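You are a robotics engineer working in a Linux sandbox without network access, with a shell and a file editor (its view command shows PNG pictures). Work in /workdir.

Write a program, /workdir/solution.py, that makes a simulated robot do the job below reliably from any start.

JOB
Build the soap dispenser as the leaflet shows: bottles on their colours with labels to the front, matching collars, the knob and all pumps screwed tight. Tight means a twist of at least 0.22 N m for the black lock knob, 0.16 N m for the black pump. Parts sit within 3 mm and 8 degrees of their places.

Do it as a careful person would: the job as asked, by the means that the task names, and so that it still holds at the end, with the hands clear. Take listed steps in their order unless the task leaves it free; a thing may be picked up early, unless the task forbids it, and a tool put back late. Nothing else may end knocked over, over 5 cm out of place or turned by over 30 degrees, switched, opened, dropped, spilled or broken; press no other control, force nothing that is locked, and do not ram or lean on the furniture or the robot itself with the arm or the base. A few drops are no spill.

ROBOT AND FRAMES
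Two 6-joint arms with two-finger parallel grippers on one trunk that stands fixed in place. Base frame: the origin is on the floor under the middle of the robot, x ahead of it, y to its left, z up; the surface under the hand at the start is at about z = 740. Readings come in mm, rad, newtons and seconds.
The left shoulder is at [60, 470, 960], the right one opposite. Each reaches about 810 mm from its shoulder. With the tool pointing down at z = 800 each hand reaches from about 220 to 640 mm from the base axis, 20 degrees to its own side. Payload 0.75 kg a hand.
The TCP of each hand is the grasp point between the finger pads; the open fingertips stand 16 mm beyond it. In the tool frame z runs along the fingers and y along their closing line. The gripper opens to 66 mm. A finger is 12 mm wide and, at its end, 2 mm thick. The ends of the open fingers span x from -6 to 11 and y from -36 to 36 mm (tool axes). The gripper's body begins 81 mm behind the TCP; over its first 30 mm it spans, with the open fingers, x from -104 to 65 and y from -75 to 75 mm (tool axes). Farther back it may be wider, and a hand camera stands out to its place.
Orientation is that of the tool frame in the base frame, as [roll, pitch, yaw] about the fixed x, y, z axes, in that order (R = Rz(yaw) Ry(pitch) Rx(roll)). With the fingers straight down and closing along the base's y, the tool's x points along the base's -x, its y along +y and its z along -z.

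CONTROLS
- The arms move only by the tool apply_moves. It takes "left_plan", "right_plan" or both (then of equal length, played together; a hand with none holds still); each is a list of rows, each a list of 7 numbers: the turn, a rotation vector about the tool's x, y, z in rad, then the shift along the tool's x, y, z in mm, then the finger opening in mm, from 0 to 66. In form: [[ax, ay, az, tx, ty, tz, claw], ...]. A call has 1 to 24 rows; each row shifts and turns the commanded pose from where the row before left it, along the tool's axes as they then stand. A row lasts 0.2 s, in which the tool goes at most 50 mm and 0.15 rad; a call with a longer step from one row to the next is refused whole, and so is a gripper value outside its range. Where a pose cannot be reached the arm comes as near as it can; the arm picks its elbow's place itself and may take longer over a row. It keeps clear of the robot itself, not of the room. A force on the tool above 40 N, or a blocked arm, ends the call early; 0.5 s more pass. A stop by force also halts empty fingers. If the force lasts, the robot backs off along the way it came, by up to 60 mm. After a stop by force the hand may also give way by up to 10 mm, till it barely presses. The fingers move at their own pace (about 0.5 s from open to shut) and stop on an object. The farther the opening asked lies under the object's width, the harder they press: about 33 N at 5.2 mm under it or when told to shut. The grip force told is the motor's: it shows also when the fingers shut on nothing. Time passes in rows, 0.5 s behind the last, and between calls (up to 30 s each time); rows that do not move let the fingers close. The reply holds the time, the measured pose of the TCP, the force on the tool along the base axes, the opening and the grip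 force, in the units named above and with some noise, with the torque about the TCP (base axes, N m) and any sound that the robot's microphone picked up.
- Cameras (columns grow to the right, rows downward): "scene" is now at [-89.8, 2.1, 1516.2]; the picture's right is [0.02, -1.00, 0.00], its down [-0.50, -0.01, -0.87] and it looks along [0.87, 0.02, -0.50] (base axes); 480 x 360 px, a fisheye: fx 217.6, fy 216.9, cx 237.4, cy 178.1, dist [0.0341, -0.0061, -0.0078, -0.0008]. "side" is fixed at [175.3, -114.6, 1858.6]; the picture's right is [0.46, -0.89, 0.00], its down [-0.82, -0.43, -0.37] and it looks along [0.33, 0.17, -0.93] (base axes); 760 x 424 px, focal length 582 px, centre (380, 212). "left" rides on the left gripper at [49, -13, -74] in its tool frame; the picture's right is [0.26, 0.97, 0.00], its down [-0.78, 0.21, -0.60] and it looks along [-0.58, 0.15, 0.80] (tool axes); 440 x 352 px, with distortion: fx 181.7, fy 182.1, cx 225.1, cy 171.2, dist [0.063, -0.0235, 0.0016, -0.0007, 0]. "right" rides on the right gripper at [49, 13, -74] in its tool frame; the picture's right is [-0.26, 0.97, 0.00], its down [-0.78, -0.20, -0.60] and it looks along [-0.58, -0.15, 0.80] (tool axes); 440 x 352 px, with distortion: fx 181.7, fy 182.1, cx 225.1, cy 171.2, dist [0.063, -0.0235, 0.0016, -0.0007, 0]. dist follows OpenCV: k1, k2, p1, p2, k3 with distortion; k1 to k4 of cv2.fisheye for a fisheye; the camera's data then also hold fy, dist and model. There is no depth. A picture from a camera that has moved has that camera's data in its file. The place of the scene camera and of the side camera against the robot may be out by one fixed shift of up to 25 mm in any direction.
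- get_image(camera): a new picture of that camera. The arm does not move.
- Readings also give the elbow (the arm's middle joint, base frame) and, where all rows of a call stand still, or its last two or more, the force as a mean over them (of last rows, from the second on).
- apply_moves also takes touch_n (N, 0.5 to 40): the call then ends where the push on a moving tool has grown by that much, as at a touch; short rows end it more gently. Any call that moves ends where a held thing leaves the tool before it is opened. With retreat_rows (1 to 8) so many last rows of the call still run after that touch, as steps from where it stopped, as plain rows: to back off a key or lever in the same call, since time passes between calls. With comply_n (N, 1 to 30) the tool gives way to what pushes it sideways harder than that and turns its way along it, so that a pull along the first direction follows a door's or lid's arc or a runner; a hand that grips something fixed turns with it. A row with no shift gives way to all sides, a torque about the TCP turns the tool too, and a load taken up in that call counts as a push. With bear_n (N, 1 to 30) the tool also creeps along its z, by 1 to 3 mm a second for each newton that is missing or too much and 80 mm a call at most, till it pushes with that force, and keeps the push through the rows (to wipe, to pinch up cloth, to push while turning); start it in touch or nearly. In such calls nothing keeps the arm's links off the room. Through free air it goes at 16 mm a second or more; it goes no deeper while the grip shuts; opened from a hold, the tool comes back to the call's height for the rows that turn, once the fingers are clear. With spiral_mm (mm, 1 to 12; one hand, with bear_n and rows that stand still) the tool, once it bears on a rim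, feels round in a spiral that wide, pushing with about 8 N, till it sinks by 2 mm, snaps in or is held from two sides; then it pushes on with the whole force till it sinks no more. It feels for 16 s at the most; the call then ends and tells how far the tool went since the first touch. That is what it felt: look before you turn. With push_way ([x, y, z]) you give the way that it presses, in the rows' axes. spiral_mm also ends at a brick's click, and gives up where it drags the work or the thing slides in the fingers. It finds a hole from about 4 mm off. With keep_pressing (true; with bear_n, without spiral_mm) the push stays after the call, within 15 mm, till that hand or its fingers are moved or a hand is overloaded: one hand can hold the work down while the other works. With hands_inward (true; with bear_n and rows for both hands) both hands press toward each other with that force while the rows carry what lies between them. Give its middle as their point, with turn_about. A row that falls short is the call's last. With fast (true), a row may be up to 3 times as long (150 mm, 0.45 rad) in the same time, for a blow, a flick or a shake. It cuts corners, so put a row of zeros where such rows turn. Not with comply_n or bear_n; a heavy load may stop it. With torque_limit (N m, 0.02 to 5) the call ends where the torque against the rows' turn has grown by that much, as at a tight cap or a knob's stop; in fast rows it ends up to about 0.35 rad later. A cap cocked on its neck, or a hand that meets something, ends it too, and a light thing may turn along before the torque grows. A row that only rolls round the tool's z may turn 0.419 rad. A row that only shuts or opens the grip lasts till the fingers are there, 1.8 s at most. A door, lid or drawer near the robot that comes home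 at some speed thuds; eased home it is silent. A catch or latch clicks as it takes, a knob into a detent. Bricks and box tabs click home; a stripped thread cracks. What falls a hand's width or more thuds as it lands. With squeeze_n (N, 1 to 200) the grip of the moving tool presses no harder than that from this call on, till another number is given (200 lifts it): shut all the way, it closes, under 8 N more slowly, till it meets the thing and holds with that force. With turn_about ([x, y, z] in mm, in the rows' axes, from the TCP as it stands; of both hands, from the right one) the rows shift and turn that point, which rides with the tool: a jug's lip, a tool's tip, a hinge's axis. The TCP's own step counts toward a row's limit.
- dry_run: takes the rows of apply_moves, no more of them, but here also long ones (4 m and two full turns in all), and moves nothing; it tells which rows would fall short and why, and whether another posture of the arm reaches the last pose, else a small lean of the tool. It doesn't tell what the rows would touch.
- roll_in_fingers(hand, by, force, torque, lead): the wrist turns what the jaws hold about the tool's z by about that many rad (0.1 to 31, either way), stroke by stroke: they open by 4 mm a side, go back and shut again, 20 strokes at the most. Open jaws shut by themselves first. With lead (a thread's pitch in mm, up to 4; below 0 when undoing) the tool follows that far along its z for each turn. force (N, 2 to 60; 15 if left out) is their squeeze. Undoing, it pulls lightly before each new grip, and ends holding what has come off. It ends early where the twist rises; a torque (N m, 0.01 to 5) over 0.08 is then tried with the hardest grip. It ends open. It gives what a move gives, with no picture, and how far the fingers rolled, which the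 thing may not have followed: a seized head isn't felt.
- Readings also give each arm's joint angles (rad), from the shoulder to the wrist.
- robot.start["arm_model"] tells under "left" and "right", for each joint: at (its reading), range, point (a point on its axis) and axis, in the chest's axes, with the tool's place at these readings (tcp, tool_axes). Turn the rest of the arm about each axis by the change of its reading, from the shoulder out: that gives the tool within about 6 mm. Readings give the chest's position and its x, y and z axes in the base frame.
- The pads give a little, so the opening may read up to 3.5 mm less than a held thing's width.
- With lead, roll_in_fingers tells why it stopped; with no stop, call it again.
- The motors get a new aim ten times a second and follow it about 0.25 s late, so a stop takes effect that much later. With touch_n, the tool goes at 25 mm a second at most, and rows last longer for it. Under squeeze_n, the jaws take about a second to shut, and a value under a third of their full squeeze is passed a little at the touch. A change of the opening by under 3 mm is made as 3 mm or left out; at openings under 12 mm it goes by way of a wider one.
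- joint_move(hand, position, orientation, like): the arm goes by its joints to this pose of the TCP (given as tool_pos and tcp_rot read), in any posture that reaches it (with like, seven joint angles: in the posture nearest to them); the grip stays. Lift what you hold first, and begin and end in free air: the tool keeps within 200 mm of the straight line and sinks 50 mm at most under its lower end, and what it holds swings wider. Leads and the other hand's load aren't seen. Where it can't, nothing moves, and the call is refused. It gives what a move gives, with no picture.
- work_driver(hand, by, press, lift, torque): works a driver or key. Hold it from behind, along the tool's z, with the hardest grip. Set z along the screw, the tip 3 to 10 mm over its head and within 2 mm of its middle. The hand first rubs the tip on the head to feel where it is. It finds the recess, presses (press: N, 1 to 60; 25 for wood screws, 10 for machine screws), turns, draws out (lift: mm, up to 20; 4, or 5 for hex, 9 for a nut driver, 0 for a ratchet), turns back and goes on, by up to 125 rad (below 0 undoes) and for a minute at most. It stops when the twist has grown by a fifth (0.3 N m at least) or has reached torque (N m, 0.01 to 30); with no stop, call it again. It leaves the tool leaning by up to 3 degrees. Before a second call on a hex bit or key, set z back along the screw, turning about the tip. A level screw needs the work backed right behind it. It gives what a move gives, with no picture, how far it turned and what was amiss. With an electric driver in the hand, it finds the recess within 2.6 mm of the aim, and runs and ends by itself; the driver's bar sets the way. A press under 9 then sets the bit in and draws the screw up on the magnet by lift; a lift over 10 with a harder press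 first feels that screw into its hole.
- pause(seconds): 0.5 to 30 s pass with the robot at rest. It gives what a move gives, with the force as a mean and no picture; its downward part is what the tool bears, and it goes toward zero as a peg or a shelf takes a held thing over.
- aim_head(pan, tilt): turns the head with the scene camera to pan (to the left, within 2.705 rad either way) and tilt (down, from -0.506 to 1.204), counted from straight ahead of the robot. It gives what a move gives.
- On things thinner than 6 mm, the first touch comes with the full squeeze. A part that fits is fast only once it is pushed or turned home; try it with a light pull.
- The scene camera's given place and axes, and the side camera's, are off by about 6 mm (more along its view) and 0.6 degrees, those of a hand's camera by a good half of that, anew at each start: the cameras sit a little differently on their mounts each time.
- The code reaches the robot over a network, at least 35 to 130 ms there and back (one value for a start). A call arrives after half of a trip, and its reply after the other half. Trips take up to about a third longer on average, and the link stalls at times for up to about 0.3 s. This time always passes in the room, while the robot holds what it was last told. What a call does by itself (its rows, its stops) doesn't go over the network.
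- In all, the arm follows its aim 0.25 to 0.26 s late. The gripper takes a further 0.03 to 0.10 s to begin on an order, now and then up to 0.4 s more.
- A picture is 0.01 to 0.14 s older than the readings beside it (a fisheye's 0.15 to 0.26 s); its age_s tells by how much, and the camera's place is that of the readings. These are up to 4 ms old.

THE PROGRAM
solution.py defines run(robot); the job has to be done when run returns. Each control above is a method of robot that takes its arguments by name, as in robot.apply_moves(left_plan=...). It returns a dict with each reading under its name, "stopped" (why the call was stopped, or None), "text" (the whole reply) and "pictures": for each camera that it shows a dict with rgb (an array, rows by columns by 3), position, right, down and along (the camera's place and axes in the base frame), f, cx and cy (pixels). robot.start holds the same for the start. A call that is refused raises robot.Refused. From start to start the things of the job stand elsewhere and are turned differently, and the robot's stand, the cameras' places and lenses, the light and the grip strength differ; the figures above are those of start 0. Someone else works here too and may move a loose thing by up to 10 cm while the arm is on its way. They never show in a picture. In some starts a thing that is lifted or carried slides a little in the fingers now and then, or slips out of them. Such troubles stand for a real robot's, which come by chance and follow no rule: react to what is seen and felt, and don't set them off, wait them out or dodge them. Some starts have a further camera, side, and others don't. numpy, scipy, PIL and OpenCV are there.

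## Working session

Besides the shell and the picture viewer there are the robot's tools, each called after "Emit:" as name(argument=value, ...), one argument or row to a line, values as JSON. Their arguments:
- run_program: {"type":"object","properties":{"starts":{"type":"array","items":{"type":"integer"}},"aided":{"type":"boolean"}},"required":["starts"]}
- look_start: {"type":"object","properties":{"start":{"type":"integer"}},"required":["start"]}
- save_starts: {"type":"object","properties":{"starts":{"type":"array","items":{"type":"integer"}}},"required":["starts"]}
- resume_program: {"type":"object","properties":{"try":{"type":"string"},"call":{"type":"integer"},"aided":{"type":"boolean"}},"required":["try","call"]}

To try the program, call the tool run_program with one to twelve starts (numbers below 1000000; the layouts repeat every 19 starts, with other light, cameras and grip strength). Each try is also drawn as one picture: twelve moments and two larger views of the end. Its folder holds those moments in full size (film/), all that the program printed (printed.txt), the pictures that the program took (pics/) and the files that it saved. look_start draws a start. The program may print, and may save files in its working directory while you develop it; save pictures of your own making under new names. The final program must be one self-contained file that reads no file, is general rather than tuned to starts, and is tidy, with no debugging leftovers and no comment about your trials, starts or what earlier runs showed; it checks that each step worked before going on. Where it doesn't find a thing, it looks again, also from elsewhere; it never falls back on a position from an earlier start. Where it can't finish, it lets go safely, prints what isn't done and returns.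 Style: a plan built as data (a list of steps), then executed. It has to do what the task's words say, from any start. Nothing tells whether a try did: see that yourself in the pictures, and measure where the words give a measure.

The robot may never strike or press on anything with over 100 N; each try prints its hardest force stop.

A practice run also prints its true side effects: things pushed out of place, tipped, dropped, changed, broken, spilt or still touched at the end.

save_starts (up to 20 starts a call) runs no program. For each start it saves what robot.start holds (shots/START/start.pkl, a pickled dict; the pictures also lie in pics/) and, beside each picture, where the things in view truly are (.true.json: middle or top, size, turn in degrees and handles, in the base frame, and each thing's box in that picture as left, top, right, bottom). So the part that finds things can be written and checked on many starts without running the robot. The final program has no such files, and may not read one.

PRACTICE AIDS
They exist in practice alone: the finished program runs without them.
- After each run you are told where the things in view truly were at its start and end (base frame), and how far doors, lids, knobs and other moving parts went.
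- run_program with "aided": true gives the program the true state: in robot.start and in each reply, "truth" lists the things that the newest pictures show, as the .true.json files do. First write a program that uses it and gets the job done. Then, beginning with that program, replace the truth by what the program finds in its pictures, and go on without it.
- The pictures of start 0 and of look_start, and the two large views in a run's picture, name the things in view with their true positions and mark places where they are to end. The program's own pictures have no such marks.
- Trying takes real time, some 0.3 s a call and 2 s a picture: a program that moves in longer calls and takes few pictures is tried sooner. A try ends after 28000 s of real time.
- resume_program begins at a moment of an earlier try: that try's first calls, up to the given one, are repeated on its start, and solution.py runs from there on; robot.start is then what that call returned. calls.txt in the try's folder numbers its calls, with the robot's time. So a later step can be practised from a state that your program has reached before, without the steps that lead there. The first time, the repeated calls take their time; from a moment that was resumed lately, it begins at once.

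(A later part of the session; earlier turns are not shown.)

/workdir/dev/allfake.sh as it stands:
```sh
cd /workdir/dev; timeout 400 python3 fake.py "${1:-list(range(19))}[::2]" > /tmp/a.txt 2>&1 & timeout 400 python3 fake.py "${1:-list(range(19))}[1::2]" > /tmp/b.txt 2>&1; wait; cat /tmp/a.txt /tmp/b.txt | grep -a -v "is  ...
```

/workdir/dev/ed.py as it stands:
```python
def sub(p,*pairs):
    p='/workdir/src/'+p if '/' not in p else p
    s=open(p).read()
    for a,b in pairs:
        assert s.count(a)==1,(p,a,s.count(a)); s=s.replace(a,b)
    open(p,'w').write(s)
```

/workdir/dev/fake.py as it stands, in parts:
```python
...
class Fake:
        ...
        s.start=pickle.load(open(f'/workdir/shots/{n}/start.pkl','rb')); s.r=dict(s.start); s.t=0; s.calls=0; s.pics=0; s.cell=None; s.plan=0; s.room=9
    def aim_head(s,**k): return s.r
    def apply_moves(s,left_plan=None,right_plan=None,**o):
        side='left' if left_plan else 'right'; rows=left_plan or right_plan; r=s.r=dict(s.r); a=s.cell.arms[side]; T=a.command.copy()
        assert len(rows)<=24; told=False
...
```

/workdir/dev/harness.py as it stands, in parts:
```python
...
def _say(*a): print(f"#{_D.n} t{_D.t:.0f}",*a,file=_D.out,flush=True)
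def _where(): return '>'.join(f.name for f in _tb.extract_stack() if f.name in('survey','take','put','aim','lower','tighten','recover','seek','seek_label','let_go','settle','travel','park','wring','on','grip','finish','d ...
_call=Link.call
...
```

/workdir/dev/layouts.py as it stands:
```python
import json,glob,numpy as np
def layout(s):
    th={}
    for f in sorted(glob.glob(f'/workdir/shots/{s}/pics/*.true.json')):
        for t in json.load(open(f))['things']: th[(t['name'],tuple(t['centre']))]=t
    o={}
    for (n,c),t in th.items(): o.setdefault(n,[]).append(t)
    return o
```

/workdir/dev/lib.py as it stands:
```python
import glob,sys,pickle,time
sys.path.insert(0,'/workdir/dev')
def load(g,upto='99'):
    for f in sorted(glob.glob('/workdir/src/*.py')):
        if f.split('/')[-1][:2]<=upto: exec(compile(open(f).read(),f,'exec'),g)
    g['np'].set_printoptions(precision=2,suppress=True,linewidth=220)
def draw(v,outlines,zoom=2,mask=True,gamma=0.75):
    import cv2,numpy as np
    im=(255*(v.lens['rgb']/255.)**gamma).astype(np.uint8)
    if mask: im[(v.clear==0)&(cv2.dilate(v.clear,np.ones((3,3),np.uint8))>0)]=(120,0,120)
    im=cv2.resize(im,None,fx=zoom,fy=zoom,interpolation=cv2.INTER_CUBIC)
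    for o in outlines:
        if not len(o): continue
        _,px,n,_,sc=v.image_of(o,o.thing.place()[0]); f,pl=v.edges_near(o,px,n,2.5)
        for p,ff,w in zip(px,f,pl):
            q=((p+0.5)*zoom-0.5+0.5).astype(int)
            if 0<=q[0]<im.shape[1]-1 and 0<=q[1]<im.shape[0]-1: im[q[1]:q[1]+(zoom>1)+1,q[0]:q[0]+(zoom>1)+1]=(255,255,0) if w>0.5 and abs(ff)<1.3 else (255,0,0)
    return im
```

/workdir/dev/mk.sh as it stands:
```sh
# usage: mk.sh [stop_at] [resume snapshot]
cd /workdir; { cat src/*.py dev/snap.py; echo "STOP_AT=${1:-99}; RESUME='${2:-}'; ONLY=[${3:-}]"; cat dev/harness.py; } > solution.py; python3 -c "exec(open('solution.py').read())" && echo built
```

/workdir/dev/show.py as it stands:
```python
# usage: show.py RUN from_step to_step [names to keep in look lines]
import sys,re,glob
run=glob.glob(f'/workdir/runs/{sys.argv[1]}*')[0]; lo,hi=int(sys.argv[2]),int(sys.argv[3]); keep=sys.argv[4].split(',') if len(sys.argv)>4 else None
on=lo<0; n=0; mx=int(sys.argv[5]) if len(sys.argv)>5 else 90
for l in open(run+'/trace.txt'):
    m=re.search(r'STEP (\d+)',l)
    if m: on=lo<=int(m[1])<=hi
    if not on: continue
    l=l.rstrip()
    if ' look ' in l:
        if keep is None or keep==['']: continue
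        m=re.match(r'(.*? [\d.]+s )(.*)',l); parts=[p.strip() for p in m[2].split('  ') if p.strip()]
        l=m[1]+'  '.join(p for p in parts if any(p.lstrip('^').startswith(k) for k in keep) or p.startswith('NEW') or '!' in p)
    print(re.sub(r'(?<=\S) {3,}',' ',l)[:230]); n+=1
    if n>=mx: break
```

```bash
cd /workdir/dev; python3 - <<'E'
from ed import sub
sub('/workdir/dev/fake.py',("    def aim_head(s,**k): return s.r\n","    def aim_head(s,**k): return s.r\n    def joint_move(s,**k): return s.r\n"))
sub('/workdir/dev/harness.py',("'lift','set_aside'))","'lift','set_aside','look_from_behind'))"))
E
time bash allfake.sh
```

```text
0 (2.2) (3.4) orbo:L4.8/0.0* orbo:L1.6/0.8 grbo:L3.8/0.0* grbo:L0.6/0.6 blbo:L0.4/0.4 pl:L6.8/0.0* pl:L0.5/0.4 kn:R1.3/0.5 [L lean 0.14 span 5.6] orco:L5.5/0.0* orco:R2.2/0.4 grco:L1.8/0.5 blco:L0.6/0.4 pu:R5.2/-1.0h1 [L lean 0.14 span 5.5] pu:R2.6/1.0h1 [L lean 0.36 span 1.6] pu:R7.9/1.6h2* pu:R0.9/0.9h1 [R lean 0.21 span 5.6] | t 738 calls 414 pics 147 plan 3.5s
2 blbo:R1.6/0.6 grbo:R0.2/0.2 orbo:L1.6/0.6 pl:R1.6/0.1 kn:R1.2/0.4 [R lean 0.00 span 5.6] blco:R0.2/0.0 grco:L4.3/0.2* grco:R0.7/0.0 orco:R0.4/0.2 pu:R0.1/0.0 [R lean 0.00 span 5.6] pu:R0.0/0.0 [R lean 0.00 span 5.6] pu:R0.0/0.0 [R lean 0.00 span 5.6] | t 598 calls 320 pics 117 plan 3.2s
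4 blbo:L3.9/0.0* blbo:L0.7/0.6 grbo:L0.2/0.2 orbo:L0.1/0.0 pl:R7.5/0.0 kn:R0.4/0.4 [R lean 0.07 span 5.4] blco:L1.6/0.5 grco:L0.4/0.2 orco:L0.6/-0.3 pu:R1.2/0.5 [L lean 0.00 span 5.6] pu:R1.0/0.3 [R lean 0.00 span 5.6] pu:R0.0/0.0 [R lean 0.00 span 5.6] | t 598 calls 325 pics 118 plan 2.2s
6 (2.4) blbo:L2.7/0.8 grbo:L0.7/0.6 orbo:L3.7/0.2* orbo:L0.3/0.2 pl:R1.8/0.4 kn:R0.5/0.4 [R lean 0.21 span 5.5] blco:R1.6/0.5 grco:L1.5/0.5 orco:L0.5/-0.3 pu:R1.6/0.7 [L lean 0.14 span 5.6] pu:R1.2/0.5 [R lean 0.14 span 5.6] pu:R1.6/-1.3h1 [R lean 0.00 span 5.6] | t 604 calls 326 pics 118 plan 2.7s
8 (inf) (inf) pu:R1.0/1.0h1 pu:R1.0/1.0h1 (1.1) blbo:L3.2/0.8 grbo:L0.6/0.6 orbo:L0.2/0.2 pl:R3.0/0.0 kn:R0.5/0.0 [R lean 0.00 span 5.6] blco:R3.3/0.5 grco:L1.5/0.5 orco:L0.5/-0.3 pu:R0.9/0.3 [R lean 0.00 span 5.6] pu:R0.0/0.0 [R lean 0.00 span 5.6] pu:R1.0/1.0h1 [R lean 0.00 span 5.6] | t 615 calls 327 pics 120 plan 3.5s
10 blbo:L1.1/0.6 grbo:L0.4/0.4 orbo:L0.0/0.0 pl:R1.2/0.3 kn:R0.5/0.4 [R lean 0.14 span 5.5] blco:L2.3/0.5 grco:L0.7/0.4 orco:L0.1/0.0 pu:R1.3/0.5 [L lean 0.00 span 5.6] pu:R1.0/0.3 [R lean 0.00 span 5.6] pu:R0.0/0.0 [R lean 0.00 span 5.6] | t 571 calls 310 pics 112 plan 0.2s
12 (2.2) blbo:L2.4/0.8 grbo:L0.7/0.6 orbo:L0.2/0.2 pl:R2.3/0.5 kn:R0.6/0.5 [R lean 0.36 span 1.2] blco:L4.6/0.2* blco:R0.8/0.0 grco:L2.2/0.4 orco:L0.4/0.2 pu:R1.8/0.7 [L lean 0.07 span 5.6] pu:R1.2/0.5 [R lean 0.21 span 5.6] pu:R1.3/-1.0h1 [R lean 0.00 span 5.6] | t 727 calls 487 pics 145 plan 4.4s
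14 (1.9) blbo:L4.7/0.6* blbo:R0.9/0.2 grbo:L1.5/0.6 orbo:L0.4/0.4 pl:R1.6/0.5 kn:R0.6/0.5 [R lean 0.36 span 1.2] blco:L4.6/0.2* blco:R0.9/0.2 grco:L1.8/0.5 orco:L0.6/0.4 pu:R1.6/0.7 [L lean 0.14 span 5.5] pu:R1.2/0.5 [R lean 0.21 span 5.6] pu:R1.5/1.0h1 [R lean 0.00 span 5.6] | t 756 calls 487 pics 149 plan 3.2s
16 blbo:L4.2/0.0* blbo:R0.9/0.2 grbo:R2.0/0.6 orbo:L1.3/0.4 pl:R0.9/0.2 kn:R0.3/0.2 [R lean 0.00 span 5.4] blco:R1.3/0.4 grco:L2.8/0.5 orco:L0.6/0.4 pu:R1.2/0.5 [R lean 0.28 span 2.4] pu:R0.2/0.3 [R lean 0.00 span 5.6] pu:R0.0/0.0 [R lean 0.00 span 5.6] | t 624 calls 356 pics 123 plan 2.7s
18 (4.0) orbo:L4.5/0.0* orbo:R1.3/0.4 grbo:L4.6/0.0* grbo:L1.1/0.8 blbo:L4.0/0.2* blbo:L0.6/0.6 pl:L8.9/0.2* pl:R3.1/0.3h1 kn:R0.4/0.4 [R lean 0.21 span 5.4] orco:L4.7/0.2* orco:R1.0/0.2 grco:L2.5/0.5 blco:L0.7/0.5 pu:R3.3/0.9h1 [L lean 0.36 span 1.6] pu:R1.5/0.7 [R lean 0.36 span 1.6] pu:R2.2/-1.2h1 [R lean 0.00 span 5.4] | t 790 calls 457 pics 154 plan 3.0s
1 (4.6) orbo:L4.0/0.0* orbo:R0.7/0.0 grbo:R3.0/0.6 blbo:L4.1/0.0* blbo:L0.9/0.6 pl:R0.8/0.1 kn:R0.4/0.2 [R lean 0.00 span 5.6] orco:R1.3/0.5 grco:L4.3/0.2* grco:R0.7/0.0 blco:R0.5/0.2 pu:R0.5/0.3 [R lean 0.07 span 5.6] pu:R0.1/0.0 [R lean 0.00 span 5.6] pu:R2.5/-1.0h1 [R lean 0.00 span 5.6] | t 649 calls 346 pics 129 plan 5.2s
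3 (4.6) blbo:L4.1/0.0* blbo:R0.9/0.2 grbo:L1.9/0.8 orbo:L0.7/0.6 pl:R1.0/0.2 kn:R0.2/0.2 [R lean 0.00 span 5.6] blco:L4.3/0.0* blco:R1.0/0.2 grco:L3.5/0.5 orco:L0.7/0.5 pu:R1.2/0.5 [R lean 0.21 span 5.1] pu:R0.2/0.3 [R lean 0.00 span 5.6] pu:R2.9/-1.3h1 [R lean 0.00 span 5.6] | t 617 calls 339 pics 124 plan 4.9s
5 (3.9) blbo:L1.2/0.8 grbo:L0.4/0.4 orbo:L0.2/0.2 pl:R1.3/0.3 kn:R0.5/0.4 [R lean 0.07 span 5.3] blco:R2.1/0.5 grco:L1.4/0.4 orco:L0.5/0.2 pu:R1.4/0.5 [L lean 0.00 span 5.6] pu:R1.0/0.3 [R lean 0.00 span 5.6] pu:R2.3/1.3h1 [R lean 0.00 span 5.6] | t 568 calls 312 pics 112 plan 0.1s
7 blbo:L3.0/0.8 grbo:L3.8/0.0* grbo:L0.6/0.6 orbo:L0.4/0.4 pl:R1.3/0.4 kn:R0.4/0.4 [R lean 0.21 span 5.6] blco:L5.1/-0.3* blco:R1.3/-0.3 grco:L2.3/0.5 orco:L0.6/0.4 pu:R1.5/0.7 [L lean 0.14 span 5.5] pu:R1.1/0.3 [R lean 0.07 span 5.6] pu:R0.1/0.0 [R lean 0.00 span 5.6] | t 624 calls 335 pics 123 plan 3.2s
9 (3.1) orbo:L1.5/0.8 grbo:L2.6/0.6 blbo:L0.1/0.0 pl:R0.9/0.2 kn:R0.2/0.2 [R lean 0.00 span 5.6] orco:L4.4/0.2* orco:R0.7/0.0 grco:L1.5/0.5 blco:L0.3/0.0 pu:R1.3/0.5 [L lean 0.00 span 5.6] pu:R1.0/0.3 [R lean 0.00 span 5.6] pu:R6.8/-1.9h2* pu:R1.0/0.9h1 [R lean 0.00 span 5.6] | t 631 calls 337 pics 123 plan 4.8s
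11 (3.0) blbo:L3.9/0.0* blbo:R0.7/0.0 grbo:R2.5/0.8 orbo:L1.6/0.6 pl:R1.2/0.1 kn:R0.5/0.2 [R lean 0.00 span 5.6] blco:R0.9/0.4 grco:L4.4/0.2* grco:R0.7/0.0 orco:L1.4/0.5 pu:R1.0/0.3 [R lean 0.00 span 5.3] pu:R0.2/0.0 [R lean 0.00 span 5.6] pu:R3.5/-1.3h1 [R lean 0.00 span 5.6] | t 629 calls 340 pics 124 plan 4.9s
13 blbo:L4.3/0.0* blbo:R1.1/0.4 grbo:L1.4/0.6 orbo:L0.4/0.4 pl:R2.2/0.5 kn:R0.6/0.4 [R lean 0.28 span 2.4] blco:L4.6/0.2* blco:R0.9/0.2 grco:L1.5/0.5 orco:L0.6/0.4 pu:R1.7/0.9h1 [L lean 0.21 span 5.6] pu:R1.2/0.5 [R lean 0.21 span 5.6] pu:R0.2/0.3 [R lean 0.00 span 5.6] | t 674 calls 393 pics 133 plan 3.7s
15 (6.5) orbo:L3.9/0.0* orbo:R0.7/0.0 grbo:L4.3/0.2* grbo:R0.9/0.2 blbo:L2.4/0.6 pl:R0.8/0.0 kn:R0.1/0.0 [R lean 0.00 span 5.6] orco:L4.3/0.0* orco:R0.7/0.0 grco:L4.4/0.0* grco:R0.9/0.2 blco:L1.3/0.4 pu:R1.4/0.5 [L lean 0.28 span 2.4] pu:R1.0/0.3 [R lean 0.07 span 5.6] pu:R3.3/-1.2h1 [R lean 0.00 span 5.6] | t 746 calls 401 pics 140 plan 5.5s
17 (3.5) blbo:L3.3/0.8 grbo:L0.7/0.6 orbo:L4.0/0.4* orbo:L0.4/0.4 pl:R6.1/0.6h2 kn:R1.1/0.7 [R lean 0.55 span 0.7] blco:L5.2/-0.3* blco:R1.4/0.4 grco:L1.6/0.5 orco:L0.6/0.4 pu:R2.7/1.0h1 [L lean 0.21 span 5.6] pu:R1.6/0.7 [R lean 0.45 span 1.2] pu:R7.1/-1.3h1 [R lean 0.14 span 5.6] | t 981 calls 778 pics 196 plan 3.9s
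real	3m50.667s
user	6m23.256s
sys	0m8.377s
```

```bash
cd /workdir; bash dev/mk.sh; df -h . | tail -1
```

```text
built
/dev/vda        252G  7.9G   74G  10% /
```

Emit:
run_program(
  starts=[112,113,95,109,99,103,96,110],
  aided=true,
)

```text
start 112: the program ran to its end; ended at 2158 s after 1586 calls; force stops 0; side effects: none; picture: runs/034_start112/film.png
truly, at the start (base frame, mm): dispenser stand middle [538.0, -5.0, 804.0], turned -96.0 degrees; orange shampoo bottle middle [662.0, 314.0, 803.0], turned 70.0 degrees; green conditioner bottle middle [609.0, 211.0, 803.0], turned -110.0 degrees; blue shower gel bottle middle [505.0, 201.0, 803.0], turned -85.0 degrees; lock plate middle [368.0, 20.0, 756.0], turned -84.0 degrees; orange collar middle [404.0, 303.0, 744.0], turned -84.0 degrees; green collar middle [312.0, 268.0, 744.0], turned -119.0 degrees; blue collar middle [399.0, 188.0, 744.0], turned -43.0 degrees; black lock knob middle [411.0, -156.0, 749.0], turned -173.0 degrees; black pump middle [502.0, -224.0, 823.0], turned -95.0 degrees; black pump middle [508.0, -299.0, 823.0], turned -79.0 degrees; black pump middle [536.0, -473.0, 754.0], turned -114.0 degrees; oak plate rest middle [346.0, 18.0, 747.0], turned -84.0 degrees; oak pump rack middle [517.0, -297.0, 794.0], turned -85.0 degrees
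truly, at the end (base frame, mm): dispenser stand middle [538.0, -3.0, 804.0], turned -90.0 degrees; orange shampoo bottle middle [521.0, 82.0, 814.0], turned -91.0 degrees; green conditioner bottle middle [522.0, -3.0, 814.0], turned -90.0 degrees; blue shower gel bottle middle [521.0, -88.0, 813.0], turned -91.0 degrees; lock plate middle [543.0, -4.0, 852.0], turned -91.0 degrees; orange collar middle [522.0, 82.0, 859.0], turned -1.0 degrees; green collar middle [522.0, -3.0, 859.0], turned -29.0 degrees; blue collar middle [521.0, -88.0, 859.0], turned -101.0 degrees; black lock knob middle [577.0, -3.0, 863.0], turned -123.0 degrees; black pump middle [527.0, 75.0, 838.0], turned 36.0 degrees; black pump middle [524.0, 6.0, 838.0], turned 168.0 degrees; black pump middle [530.0, -87.0, 844.0], turned 97.0 degrees
While trying to screw the pump of the green bottle tight: the fingers missed the pump.
While trying to screw the pump of the green bottle tight: the fingers missed the pump.
While trying to screw the pump of the green bottle tight: the fingers missed the pump.
While trying to screw the pump of the green bottle tight: the fingers missed the pump.
While trying to screw the pump of the green bottle tight: the fingers missed the pump.
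While trying to screw the pump of the green bottle tight: the fingers missed the pump.
While trying to screw the pump of the green bottle tight: the fingers missed the pump.
While trying to screw the pump of the green bottle tight: the fingers missed the pump.
While trying to set a pump into the blue bottle: the fingers missed the pump.
While trying to set a pump into the blue bottle: the pump is not as it was seen.
While trying to set a pump into the blue bottle: the fingers missed the pump.
While trying to set a pump into the blue bottle: the pump slipped out of the fingers.
Giving up: the pump was not found. Not done: set a pump into the blue bottle; screw the pump of the blue bottle tight

start 113: the program ran to its end; ended at 1220 s after 868 calls; force stops 0; side effects: none; picture: runs/034_start113/film.png
truly, at the start (base frame, mm): dispenser stand middle [519.0, -20.0, 804.0], turned 70.0 degrees; orange shampoo bottle middle [554.0, 443.0, 803.0], turned -113.0 degrees; green conditioner bottle middle [496.0, 233.0, 803.0], turned -87.0 degrees; blue shower gel bottle middle [620.0, 341.0, 803.0], turned -65.0 degrees; lock plate middle [330.0, 2.0, 756.0], turned -90.0 degrees; orange collar middle [299.0, 194.0, 744.0], turned 156.0 degrees; green collar middle [472.0, 340.0, 744.0], turned -127.0 degrees; blue collar middle [398.0, 222.0, 744.0], turned -121.0 degrees; black lock knob middle [346.0, -210.0, 749.0], turned 103.0 degrees; black pump middle [634.0, -253.0, 823.0], turned -119.0 degrees; black pump middle [610.0, -324.0, 823.0], turned -103.0 degrees; black pump middle [573.0, -459.0, 754.0], turned -103.0 degrees; oak plate rest middle [309.0, 1.0, 747.0], turned -90.0 degrees; oak pump rack middle [618.0, -325.0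, 794.0], turned -109.0 degrees
truly, at the end (base frame, mm): dispenser stand middle [492.0, -26.0, 804.0], turned 76.0 degrees; orange shampoo bottle middle [487.0, -112.0, 814.0], turned 74.0 degrees; green conditioner bottle middle [508.0, -30.0, 814.0], turned 75.0 degrees; blue shower gel bottle middle [529.0, 52.0, 814.0], turned 74.0 degrees; lock plate middle [488.0, -25.0, 852.0], turned 76.0 degrees; orange collar middle [487.0, -112.0, 859.0], turned -9.0 degrees; green collar middle [508.0, -30.0, 859.0], turned -75.0 degrees; blue collar middle [529.0, 53.0, 859.0], turned 93.0 degrees; black lock knob middle [454.0, -16.0, 863.0], turned -87.0 degrees; black pump middle [499.0, -31.0, 838.0], turned -84.0 degrees; black pump middle [521.0, 52.0, 838.0], turned -85.0 degrees; black pump middle [492.0, -119.0, 838.0], turned 37.0 degrees
While trying to screw the lock knob tight: the fingers missed the knob.
While trying to put the green collar on its bottle: the green collar is not as it was seen.
While trying to put the blue collar on its bottle: the blue collar does not go all the way down.
The dispenser is built.

start 95: the program ran to its end; ended at 1133 s after 769 calls; force stops 0; side effects: none; picture: runs/034_start95/film.png
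truly, at the start (base frame, mm): dispenser stand middle [512.0, 19.0, 804.0], turned 83.0 degrees; orange shampoo bottle middle [556.0, 390.0, 803.0], turned -86.0 degrees; green conditioner bottle middle [493.0, 213.0, 803.0], turned -87.0 degrees; blue shower gel bottle middle [641.0, 324.0, 803.0], turned 127.0 degrees; lock plate middle [358.0, 0.0, 756.0], turned -94.0 degrees; orange collar middle [388.0, 288.0, 744.0], turned -49.0 degrees; green collar middle [317.0, 329.0, 744.0], turned -71.0 degrees; blue collar middle [317.0, 204.0, 744.0], turned 24.0 degrees; black lock knob middle [404.0, -207.0, 749.0], turned -93.0 degrees; black pump middle [511.0, -213.0, 754.0], turned -90.0 degrees; black pump middle [526.0, -326.0, 823.0], turned -76.0 degrees; black pump middle [557.0, -442.0, 758.0], turned -105.0 degrees; oak plate rest middle [337.0, 2.0, 747.0], turned -94.0 degrees; leaflet middle [719.0, 13.0, 873.0], turned -85.0 degrees
truly, at the end (base frame, mm): dispenser stand middle [505.0, 19.0, 804.0], turned 80.0 degrees; orange shampoo bottle middle [506.0, -67.0, 814.0], turned 79.0 degrees; green conditioner bottle middle [522.0, 16.0, 814.0], turned 79.0 degrees; blue shower gel bottle middle [536.0, 99.0, 814.0], turned 78.0 degrees; lock plate middle [500.0, 19.0, 852.0], turned 79.0 degrees; orange collar middle [506.0, -68.0, 859.0], turned 4.0 degrees; green collar middle [521.0, 16.0, 859.0], turned 43.0 degrees; blue collar middle [537.0, 99.0, 859.0], turned -105.0 degrees; black lock knob middle [466.0, 26.0, 863.0], turned 5.0 degrees; black pump middle [498.0, -70.0, 838.0], turned -71.0 degrees; black pump middle [530.0, 94.0, 838.0], turned -51.0 degrees; black pump middle [530.0, 20.0, 838.0], turned 121.0 degrees
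While trying to set the lock knob on the post: the knob is not as it was seen.
The dispenser is built.

start 109: the program ran to its end; ended at 484 s after 326 calls; force stops 0; side effects: none; picture: runs/034_start109/film.png
truly, at the start (base frame, mm): dispenser stand middle [512.0, -39.0, 804.0], turned -86.0 degrees; orange shampoo bottle middle [460.0, 448.0, 803.0], turned -89.0 degrees; green conditioner bottle middle [540.0, 214.0, 803.0], turned -94.0 degrees; blue shower gel bottle middle [597.0, 318.0, 803.0], turned -55.0 degrees; lock plate middle [308.0, -11.0, 756.0], turned -95.0 degrees; orange collar middle [505.0, 289.0, 744.0], turned -68.0 degrees; green collar middle [310.0, 282.0, 744.0], turned -128.0 degrees; blue collar middle [414.0, 228.0, 744.0], turned -41.0 degrees; black lock knob middle [365.0, -245.0, 749.0], turned -63.0 degrees; black pump middle [502.0, -274.0, 823.0], turned -113.0 degrees; black pump middle [485.0, -347.0, 823.0], turned -97.0 degrees; black pump middle [474.0, -487.0, 754.0], turned 44.0 degrees; oak plate rest middle [287.0, -9.0, 747.0], turned -95.0 degrees; oak pump rack middle [493.0, -348.0, 794.0], turned -103.0 degrees
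truly, at the end (base frame, mm): dispenser stand middle [512.0, -39.0, 804.0], turned -86.0 degrees; orange shampoo bottle middle [490.0, 45.0, 813.0], turned -88.0 degrees; green conditioner bottle middle [496.0, -40.0, 813.0], turned -86.0 degrees; blue shower gel bottle middle [501.0, -125.0, 813.0], turned -87.0 degrees; lock plate middle [518.0, -40.0, 852.0], turned -86.0 degrees; orange collar middle [505.0, 289.0, 744.0], turned -68.0 degrees; green collar middle [310.0, 282.0, 744.0], turned -128.0 degrees; blue collar middle [414.0, 228.0, 744.0], turned -41.0 degrees; black lock knob middle [586.0, -48.0, 754.0], turned 148.0 degrees; black pump middle [502.0, -274.0, 823.0], turned -113.0 degrees; black pump middle [485.0, -347.0, 823.0], turned -97.0 degrees; black pump middle [474.0, -487.0, 754.0], turned 44.0 degrees; oak pump rack middle [493.0, -348.0, 794.0], turned -103.0 degrees
While trying to screw the lock knob tight: the fingers missed the knob.
While trying to screw the lock knob tight: the fingers missed the knob.
While trying to screw the lock knob tight: the fingers missed the knob.
While trying to screw the lock knob tight: the fingers missed the knob.
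While trying to screw the lock knob tight: the fingers missed the knob.
While trying to screw the lock knob tight: the fingers missed the knob.
While trying to screw the lock knob tight: the fingers missed the knob.
While trying to screw the lock knob tight: the fingers missed the knob.
While trying to screw the lock knob tight: the fingers missed the knob.
While trying to screw the lock knob tight: the fingers missed the knob.
Giving up: it was not possible to screw the lock knob tight. Not done: screw the lock knob tight; put the blue collar on its bottle; put the green collar on its bottle; put the orange collar on its bottle; set a pump into the orange bottle; screw the pump of the orange bottle tight; set a pump into the green bottle; screw the pump of the green bottle tight; set a pump into the blue bottle; screw the pump of the blue bottle tight

start 99: the program ran to its end; ended at 437 s after 233 calls; force stops 0; side effects: none; picture: runs/034_start99/film.png
truly, at the start (base frame, mm): dispenser stand middle [407.0, -18.0, 804.0], turned -85.0 degrees; orange shampoo bottle middle [326.0, 457.0, 803.0], turned -117.0 degrees; green conditioner bottle middle [448.0, 218.0, 803.0], turned -73.0 degrees; blue shower gel bottle middle [528.0, 333.0, 803.0], turned 129.0 degrees; lock plate middle [212.0, -8.0, 756.0], turned -87.0 degrees; orange collar middle [233.0, 296.0, 744.0], turned -79.0 degrees; green collar middle [378.0, 307.0, 744.0], turned -65.0 degrees; blue collar middle [275.0, 221.0, 744.0], turned -116.0 degrees; black lock knob middle [300.0, -201.0, 749.0], turned -97.0 degrees; black pump middle [411.0, -274.0, 823.0], turned -100.0 degrees; black pump middle [411.0, -348.0, 823.0], turned -84.0 degrees; black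 pump middle [411.0, -422.0, 823.0], turned -76.0 degrees; oak plate rest middle [190.0, -9.0, 747.0], turned -87.0 degrees; leaflet middle [619.0, -77.0, 873.0], turned -87.0 degrees; oak pump rack middle [419.0, -347.0, 794.0], turned -90.0 degrees
truly, at the end (base frame, mm): dispenser stand middle [407.0, -18.0, 804.0], turned -85.0 degrees; orange shampoo bottle middle [382.0, 66.0, 813.0], turned -84.0 degrees; green conditioner bottle middle [390.0, -19.0, 813.0], turned -85.0 degrees; blue shower gel bottle middle [398.0, -103.0, 813.0], turned -85.0 degrees; lock plate middle [229.0, -6.0, 756.0], turned -87.0 degrees; orange collar middle [233.0, 296.0, 744.0], turned -79.0 degrees; green collar middle [378.0, 307.0, 744.0], turned -65.0 degrees; blue collar middle [275.0, 221.0, 744.0], turned -116.0 degrees; black lock knob middle [300.0, -201.0, 749.0], turned -97.0 degrees; black pump middle [411.0, -274.0, 823.0], turned -100.0 degrees; black pump middle [411.0, -348.0, 823.0], turned -84.0 degrees; black pump middle [411.0, -422.0, 823.0], turned -76.0 degrees; oak pump rack middle [419.0, -347.0, 794.0], turned -90.0 degrees
While trying to lay the lock plate over the necks: no hand can get at the plate.
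While trying to lay the lock plate over the necks: no hand can get at the plate.
While trying to lay the lock plate over the necks: no hand can get at the plate.
While trying to lay the lock plate over the necks: no hand can get at the plate.
While trying to lay the lock plate over the necks: no hand can get at the plate.
While trying to lay the lock plate over the necks: no hand can get at the plate.
While trying to lay the lock plate over the necks: no hand can get at the plate.
While trying to lay the lock plate over the necks: no hand can get at the plate.
While trying to lay the lock plate over the necks: no hand can get at the plate.
Giving up: it was not possible to lay the lock plate over the necks. Not done: lay the lock plate over the necks; set the lock knob on the post; screw the lock knob tight; put the blue collar on its bottle; put the green collar on its bottle; put the orange collar on its bottle; set a pump into the orange bottle; screw the pump of the orange bottle tight; set a pump into the green bottle; screw the pump of the green bottle tight; set a pump into the blue bottle; screw the pump of the blue bottle tight

start 103: the program ran to its end; ended at 1056 s after 689 calls; force stops 0; side effects: none; picture: runs/034_start103/film.png
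truly, at the start (base frame, mm): dispenser stand middle [389.0, -99.0, 804.0], turned -87.0 degrees; orange shampoo bottle middle [518.0, 373.0, 803.0], turned -111.0 degrees; green conditioner bottle middle [448.0, 175.0, 803.0], turned -134.0 degrees; blue shower gel bottle middle [460.0, 270.0, 803.0], turned -113.0 degrees; lock plate middle [246.0, -94.0, 756.0], turned -92.0 degrees; orange collar middle [235.0, 245.0, 744.0], turned -95.0 degrees; green collar middle [340.0, 280.0, 744.0], turned -81.0 degrees; blue collar middle [356.0, 132.0, 744.0], turned -90.0 degrees; black lock knob middle [342.0, -299.0, 749.0], turned -76.0 degrees; black pump middle [458.0, -276.0, 749.0], turned -125.0 degrees; black pump middle [446.0, -397.0, 823.0], turned -81.0 degrees; black pump middle [450.0, -470.0, 823.0], turned -73.0 degrees; oak plate rest middle [225.0, -93.0, 747.0], turned -92.0 degrees; oak pump rack middle [454.0, -395.0, 794.0], turned -87.0 degrees; leaflet middle [684.0, -1.0, 873.0], turned -85.0 degrees
truly, at the end (base frame, mm): dispenser stand middle [388.0, -98.0, 804.0], turned -86.0 degrees; orange shampoo bottle middle [366.0, -15.0, 814.0], turned -88.0 degrees; green conditioner bottle middle [372.0, -99.0, 814.0], turned -87.0 degrees; blue shower gel bottle middle [376.0, -184.0, 813.0], turned -86.0 degrees; lock plate middle [392.0, -98.0, 852.0], turned -86.0 degrees; orange collar middle [365.0, -15.0, 859.0], turned 2.0 degrees; green collar middle [372.0, -100.0, 859.0], turned 162.0 degrees; blue collar middle [376.0, -183.0, 859.0], turned -26.0 degrees; black lock knob middle [427.0, -96.0, 863.0], turned 76.0 degrees; black pump middle [737.0, -345.0, 754.0], turned -28.0 degrees; black pump middle [376.0, -92.0, 838.0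], turned 148.0 degrees; black pump middle [374.0, -15.0, 838.0], turned 91.0 degrees; oak pump rack middle [470.0, -394.0, 794.0], turned -86.0 degrees
While trying to set a pump into the blue bottle: the fingers missed the pump.
While trying to set a pump into the blue bottle: the pump is not as it was seen.
While trying to set a pump into the blue bottle: the fingers missed the pump.
While trying to set a pump into the blue bottle: the pump is not as it was seen.
While trying to set a pump into the blue bottle: the fingers missed the pump.
While trying to set a pump into the blue bottle: the fingers missed the pump.
While trying to set a pump into the blue bottle: the fingers missed the pump.
While trying to set a pump into the blue bottle: the fingers missed the pump.
While trying to set a pump into the blue bottle: the fingers missed the pump.
While trying to set a pump into the blue bottle: the fingers missed the pump.
Giving up: it was not possible to set a pump into the blue bottle. Not done: set a pump into the blue bottle; screw the pump of the blue bottle tight

start 96: the program ran to its end; ended at 937 s after 641 calls; force stops 0; side effects: none; picture: runs/034_start96/film.png
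truly, at the start (base frame, mm): dispenser stand middle [455.0, -144.0, 804.0], turned 82.0 degrees; orange shampoo bottle middle [494.0, 279.0, 803.0], turned -72.0 degrees; green conditioner bottle middle [474.0, 45.0, 803.0], turned -118.0 degrees; blue shower gel bottle middle [452.0, 187.0, 803.0], turned -90.0 degrees; lock plate middle [276.0, -158.0, 756.0], turned -93.0 degrees; orange collar middle [262.0, 116.0, 744.0], turned -96.0 degrees; green collar middle [327.0, 193.0, 744.0], turned -77.0 degrees; blue collar middle [267.0, 45.0, 744.0], turned 134.0 degrees; black lock knob middle [341.0, -369.0, 749.0], turned 110.0 degrees; black pump middle [581.0, -411.0, 823.0], turned -110.0 degrees; black pump middle [568.0, -484.0, 823.0], turned -94.0 degrees; black pump middle [534.0, -632.0, 754.0], turned -116.0 degrees; oak plate rest middle [254.0, -157.0, 747.0], turned -93.0 degrees; oak pump rack middle [577.0, -485.0, 794.0], turned -100.0 degrees; leaflet middle [726.0, -40.0, 873.0], turned -108.0 degrees
truly, at the end (base frame, mm): dispenser stand middle [453.0, -144.0, 804.0], turned 83.0 degrees; orange shampoo bottle middle [458.0, -231.0, 814.0], turned 83.0 degrees; green conditioner bottle middle [470.0, -146.0, 814.0], turned 83.0 degrees; blue shower gel bottle middle [480.0, -62.0, 814.0], turned 82.0 degrees; lock plate middle [449.0, -143.0, 852.0], turned 83.0 degrees; orange collar middle [459.0, -230.0, 859.0], turned -128.0 degrees; green collar middle [470.0, -146.0, 859.0], turned 159.0 degrees; blue collar middle [480.0, -62.0, 859.0], turned 64.0 degrees; black lock knob middle [415.0, -139.0, 863.0], turned 156.0 degrees; black pump middle [464.0, -140.0, 838.0], turned -134.0 degrees; black pump middle [471.0, -62.0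, 838.0], turned -92.0 degrees; black pump middle [453.0, -224.0, 838.0], turned -142.0 degrees; oak pump rack middle [582.0, -481.0, 794.0], turned -102.0 degrees
While trying to set a pump into the blue bottle: the pump is not as it was seen.
The dispenser is built.

start 110: the program ran to its end; ended at 1055 s after 728 calls; force stops 0; side effects: none; picture: runs/034_start110/film.png
truly, at the start (base frame, mm): dispenser stand middle [473.0, -81.0, 804.0], turned 88.0 degrees; orange shampoo bottle middle [545.0, 308.0, 803.0], turned -100.0 degrees; green conditioner bottle middle [491.0, 110.0, 803.0], turned -86.0 degrees; blue shower gel bottle middle [419.0, 211.0, 803.0], turned -80.0 degrees; lock plate middle [261.0, -116.0, 756.0], turned -81.0 degrees; orange collar middle [262.0, 185.0, 744.0], turned -66.0 degrees; green collar middle [392.0, 338.0, 744.0], turned -112.0 degrees; blue collar middle [342.0, 110.0, 744.0], turned -68.0 degrees; black lock knob middle [375.0, -225.0, 749.0], turned 173.0 degrees; black pump middle [469.0, -313.0, 754.0], turned -91.0 degrees; black pump middle [454.0, -432.0, 823.0], turned -83.0 degrees; black pump middle [456.0, -505.0, 823.0], turned -75.0 degrees; oak plate rest middle [240.0, -119.0, 747.0], turned -81.0 degrees; leaflet middle [691.0, -48.0, 873.0], turned -85.0 degrees; oak pump rack middle [463.0, -431.0, 794.0], turned -89.0 degrees
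truly, at the end (base frame, mm): dispenser stand middle [469.0, -82.0, 804.0], turned 87.0 degrees; orange shampoo bottle middle [481.0, -169.0, 814.0], turned 87.0 degrees; green conditioner bottle middle [486.0, -83.0, 814.0], turned 86.0 degrees; blue shower gel bottle middle [490.0, 2.0, 814.0], turned 86.0 degrees; lock plate middle [465.0, -82.0, 852.0], turned 87.0 degrees; orange collar middle [481.0, -168.0, 859.0], turned 179.0 degrees; green collar middle [486.0, -83.0, 859.0], turned -53.0 degrees; blue collar middle [490.0, 2.0, 859.0], turned 13.0 degrees; black lock knob middle [430.0, -80.0, 863.0], turned -45.0 degrees; black pump middle [487.0, -162.0, 838.0], turned 140.0 degrees; black pump middle [489.0, -7.0, 838.0], turned -7.0 degrees; black pump middle [495.0, -84.0, 838.0], turned 80.0 degrees; oak pump rack middle [472.0, -434.0, 794.0], turned -85.0 degrees
While trying to put the orange collar on its bottle: the orange collar is not as it was seen.
The dispenser is built.
```

```bash
cd /workdir; python3 dev/show.py 034_start109 4 5 knob,stan,plat 50 | cut -c1-200
```

```text
#204 t340 STEP 4 set the lock knob on the post
#204 t340  plan knob right h0 cost 0.6 lean 0.55
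#206 t344 look r take 0.2s knob 1.00/47 (5,3,0|-0)
#208 t347 look r take 0.4s knob 0.93/49 (5,3,0|-0)
#212 t351 settle [4] True off 0.8 10mrad z -0.4 q3 1.84
#213 t352 grip [1] 0 -> 27.0 F(0,-0,0) grip 26.2
#215 t354 look r take 0.2s ^knob 1.00/31 (5,3,0|-0 t2:0)
#215 t354  plan knob right h0 cost 0.1 lean 0.52
#217 t359 look r put 0.2s plat 0.59/103 (5,5,-0|0)  ^knob 0.97/31 (4,4,0|0 t1:3)
#218 t360 settle [1] True off 1.5 7mrad z 3.8 q3 0.90
#219 t360 look r put>aim 0.2s plat 0.57/95 (5,4,-0|0)  ^knob 1.00/31 (4,4,-0|0)
#220 t362 settle [1] True off 0.0 4mrad z 6.8 q3 0.90
#221 t362 dip True (0.9,0.1,0.2) asked 2.5 Fz 2.5
#222 t364 dip False (-0.6,0.2,-6.2) asked -8.0 Fz 3.8
#222 t364 lower [2] True (-0.6,0.2,-6.2) F(-6,-6,4) w 27.0
#223 t364 look r put 0.2s plat 0.51/96 (5,4,-0|-0)  ^knob 0.82/31 (4,4,-0|-0)
#225 t366 grip [1] 52 -> 51.8 F(2,2,-0) grip 0.1
#227 t367 look r put>confirm 0.2s plat 0.61/130 (5,4,-0|-0)  knob 0.88/48 (5,4,-1|0)
#227 t367 put [12] off (0.2,-0.2,-0.3) turn (0.1,0.0,-0.0)
#227 t367 STEP 5 screw the lock knob tight
#227 t367  strokes right lean 0.36 span 1.2
#229 t370 look r tighten 0.2s plat 0.63/95 (5,4,-0|0)  knob 0.91/50 (5,4,-0|-0)
#232 t374 settle [3] True off 0.6 3mrad z 0.6 q3 0.54
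#233 t375 grip [1] 0 -> 27.4 F(3,3,-1) grip 25.8
#234 t377 on [1] True 1.20 made 1.19 twist 0.05 lead 11 w 27.4 slant 0.26 F(6,4,1) M(0.07,-0.09,0.01)
#236 t379 >> tighten>let_go>grip heard: thud
#236 t379 grip [1] 46.0 -> 46.2 F(10,9,0) grip 0.0
#238 t381 on [1] True -1.19 made -1.19 twist 0.10 lead -4 w 46.2 slant -0.14 F(11,10,0) M(-0.04,0.12,0.01)
#239 t381 look r tighten 0.2s plat 0.70/63 (4,4,-0|-0)  knob 0.10/43 (-30,15,116|-0 t0:90)
#242 t384 settle [3] True off 0.6 6mrad z 2.8 q3 0.53
#243 t385 grip [1] 0 -> 0.0 F(3,4,2) grip 14.6
#243 t385  TROUBLE the fingers missed the knob
#245 t387 grip [1] 24.0 -> 24.1 F(3,2,1) grip 0.1
#246 t388  strokes right lean 0.36 span 1.2
#248 t390 look r tighten 0.2s plat 0.63/87 (4,4,-0|0)  knob 0.00/50 (-30,15,116|0 t0:90)
#252 t395 settle [4] True off 0.7 4mrad z -2.6 q3 0.56
#253 t396 grip [1] 0 -> 0.0 F(-1,-1,-3) grip 16.4
#253 t396  TROUBLE the fingers missed the knob
#255 t398 grip [1] 24.0 -> 24.1 F(14,13,-1) grip 0.0
#256 t400  strokes right lean 0.36 span 1.2
#258 t402 look r tighten 0.2s plat 0.65/90 (4,4,-0|0)  knob 0.01/50 (-30,15,116|-0 t0:90)
#261 t405 settle [3] True off 0.8 3mrad z -2.4 q3 0.52
#262 t406 grip [1] 0 -> 0.0 F(14,13,-0) grip 18.8
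#262 t406  TROUBLE the fingers missed the knob
#264 t408 grip [1] 24.0 -> 24.1 F(10,10,-0) grip 0.0
#265 t410  strokes right lean 0.36 span 1.2
#267 t412 look r tighten 0.2s plat 0.56/93 (4,4,-0|0)  knob 0.00/50 (-30,15,116|-0 t0:90)
#271 t416 settle [4] True off 0.5 10mrad z 1.9 q3 0.52
#272 t417 grip [1] 0 -> 0.0 F(-2,-2,-2) grip 20.5
#272 t417  TROUBLE the fingers missed the knob
```

```bash
cd /workdir; python3 dev/show.py 034_start99 3 3 plat,stan 32 | cut -c1-200
```

```text
#131 t270 STEP 3 lay the lock plate over the necks
#131 t270  plan plate right h0 cost 10.0 lean 0.00
#135 t281 look r take 0.2s plat 0.84/178 (5,1,-0|-1)
#137 t283 look r take 0.2s plat 0.82/143 (5,0,-0|-1)
#138 t284 settle [1] True off 0.8 7mrad z -1.6 q3 1.42
#139 t286 grip [1] 0 -> 29.6 F(1,-1,4) grip 29.0
#142 t289 look r take 0.2s ^plat 0.82/108 (4,-1,-1|-0)
#142 t289  plan plate NONE
#146 t295 grip [1] 52 -> 52.2 F(-0,-2,-0) grip 0.0
#149 t300 look r seek 0.3s NEW plat rack 1.00/49 (5,-2,0|-0)  stan 0.83/40 (4,1,-1|1)  plat 0.62/200 (8,3,-14|-0)
#151 t304 look r seek 1.0s stan 0.94/24 (4,1,-1|1)  plat 0.52/222 (7,2,-14|-0)
#151 t304  plan plate NONE
#153 t309 look r take>inspect 0.3s stan 0.75/43 (4,1,-1|1)  plat 0.63/217 (7,2,-14|-0)
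#155 t311 look r take>inspect 0.9s stan 0.63/69 (4,1,-1|1)  plat 0.55/224 (7,2,-14|-0)
#157 t316 look r take>inspect 0.7s stan 0.63/92 (4,1,-1|1)  plat 0.36/264 (6,2,-14|-0)
#157 t316  TROUBLE no hand can get at the plate
#159 t319 grip [1] 66.0 -> 66.0 F(-3,-3,-1) grip 0.1
#160 t320  plan plate NONE
#162 t323 look r take>inspect 0.3s stan 0.78/43 (4,1,-1|1)  plat 0.63/218 (7,2,-14|-0)
#164 t326 look r take>inspect 0.9s stan 0.61/64 (4,1,-1|1)  plat 0.56/221 (6,2,-14|-0)
#166 t331 look r take>inspect 0.7s stan 0.69/91 (3,1,-1|1)  plat 0.39/263 (6,2,-14|-0)
#166 t331  TROUBLE no hand can get at the plate
#168 t333 grip [1] 66.0 -> 66.0 F(-5,-8,-2) grip 0.0
#169 t335  plan plate NONE
#171 t338 look r take>inspect 0.3s stan 0.78/44 (4,0,-1|1)  plat 0.64/219 (6,2,-14|-0)
#173 t340 look r take>inspect 0.8s stan 0.58/68 (4,0,-1|1)  plat 0.57/222 (6,2,-14|-0)
#175 t345 look r take>inspect 0.7s stan 0.70/90 (3,0,-1|1)  plat 0.38/264 (6,2,-14|-0)
#175 t345  TROUBLE no hand can get at the plate
#177 t348 grip [1] 66.0 -> 66.0 F(1,2,0) grip 0.1
#178 t349  plan plate NONE
#180 t352 look r take>inspect 0.3s stan 0.80/46 (3,0,-1|1)  plat 0.64/218 (6,2,-14|-0)
#182 t355 look r take>inspect 0.3s stan 0.58/66 (3,0,-1|1)  plat 0.57/222 (6,2,-14|-0)
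```

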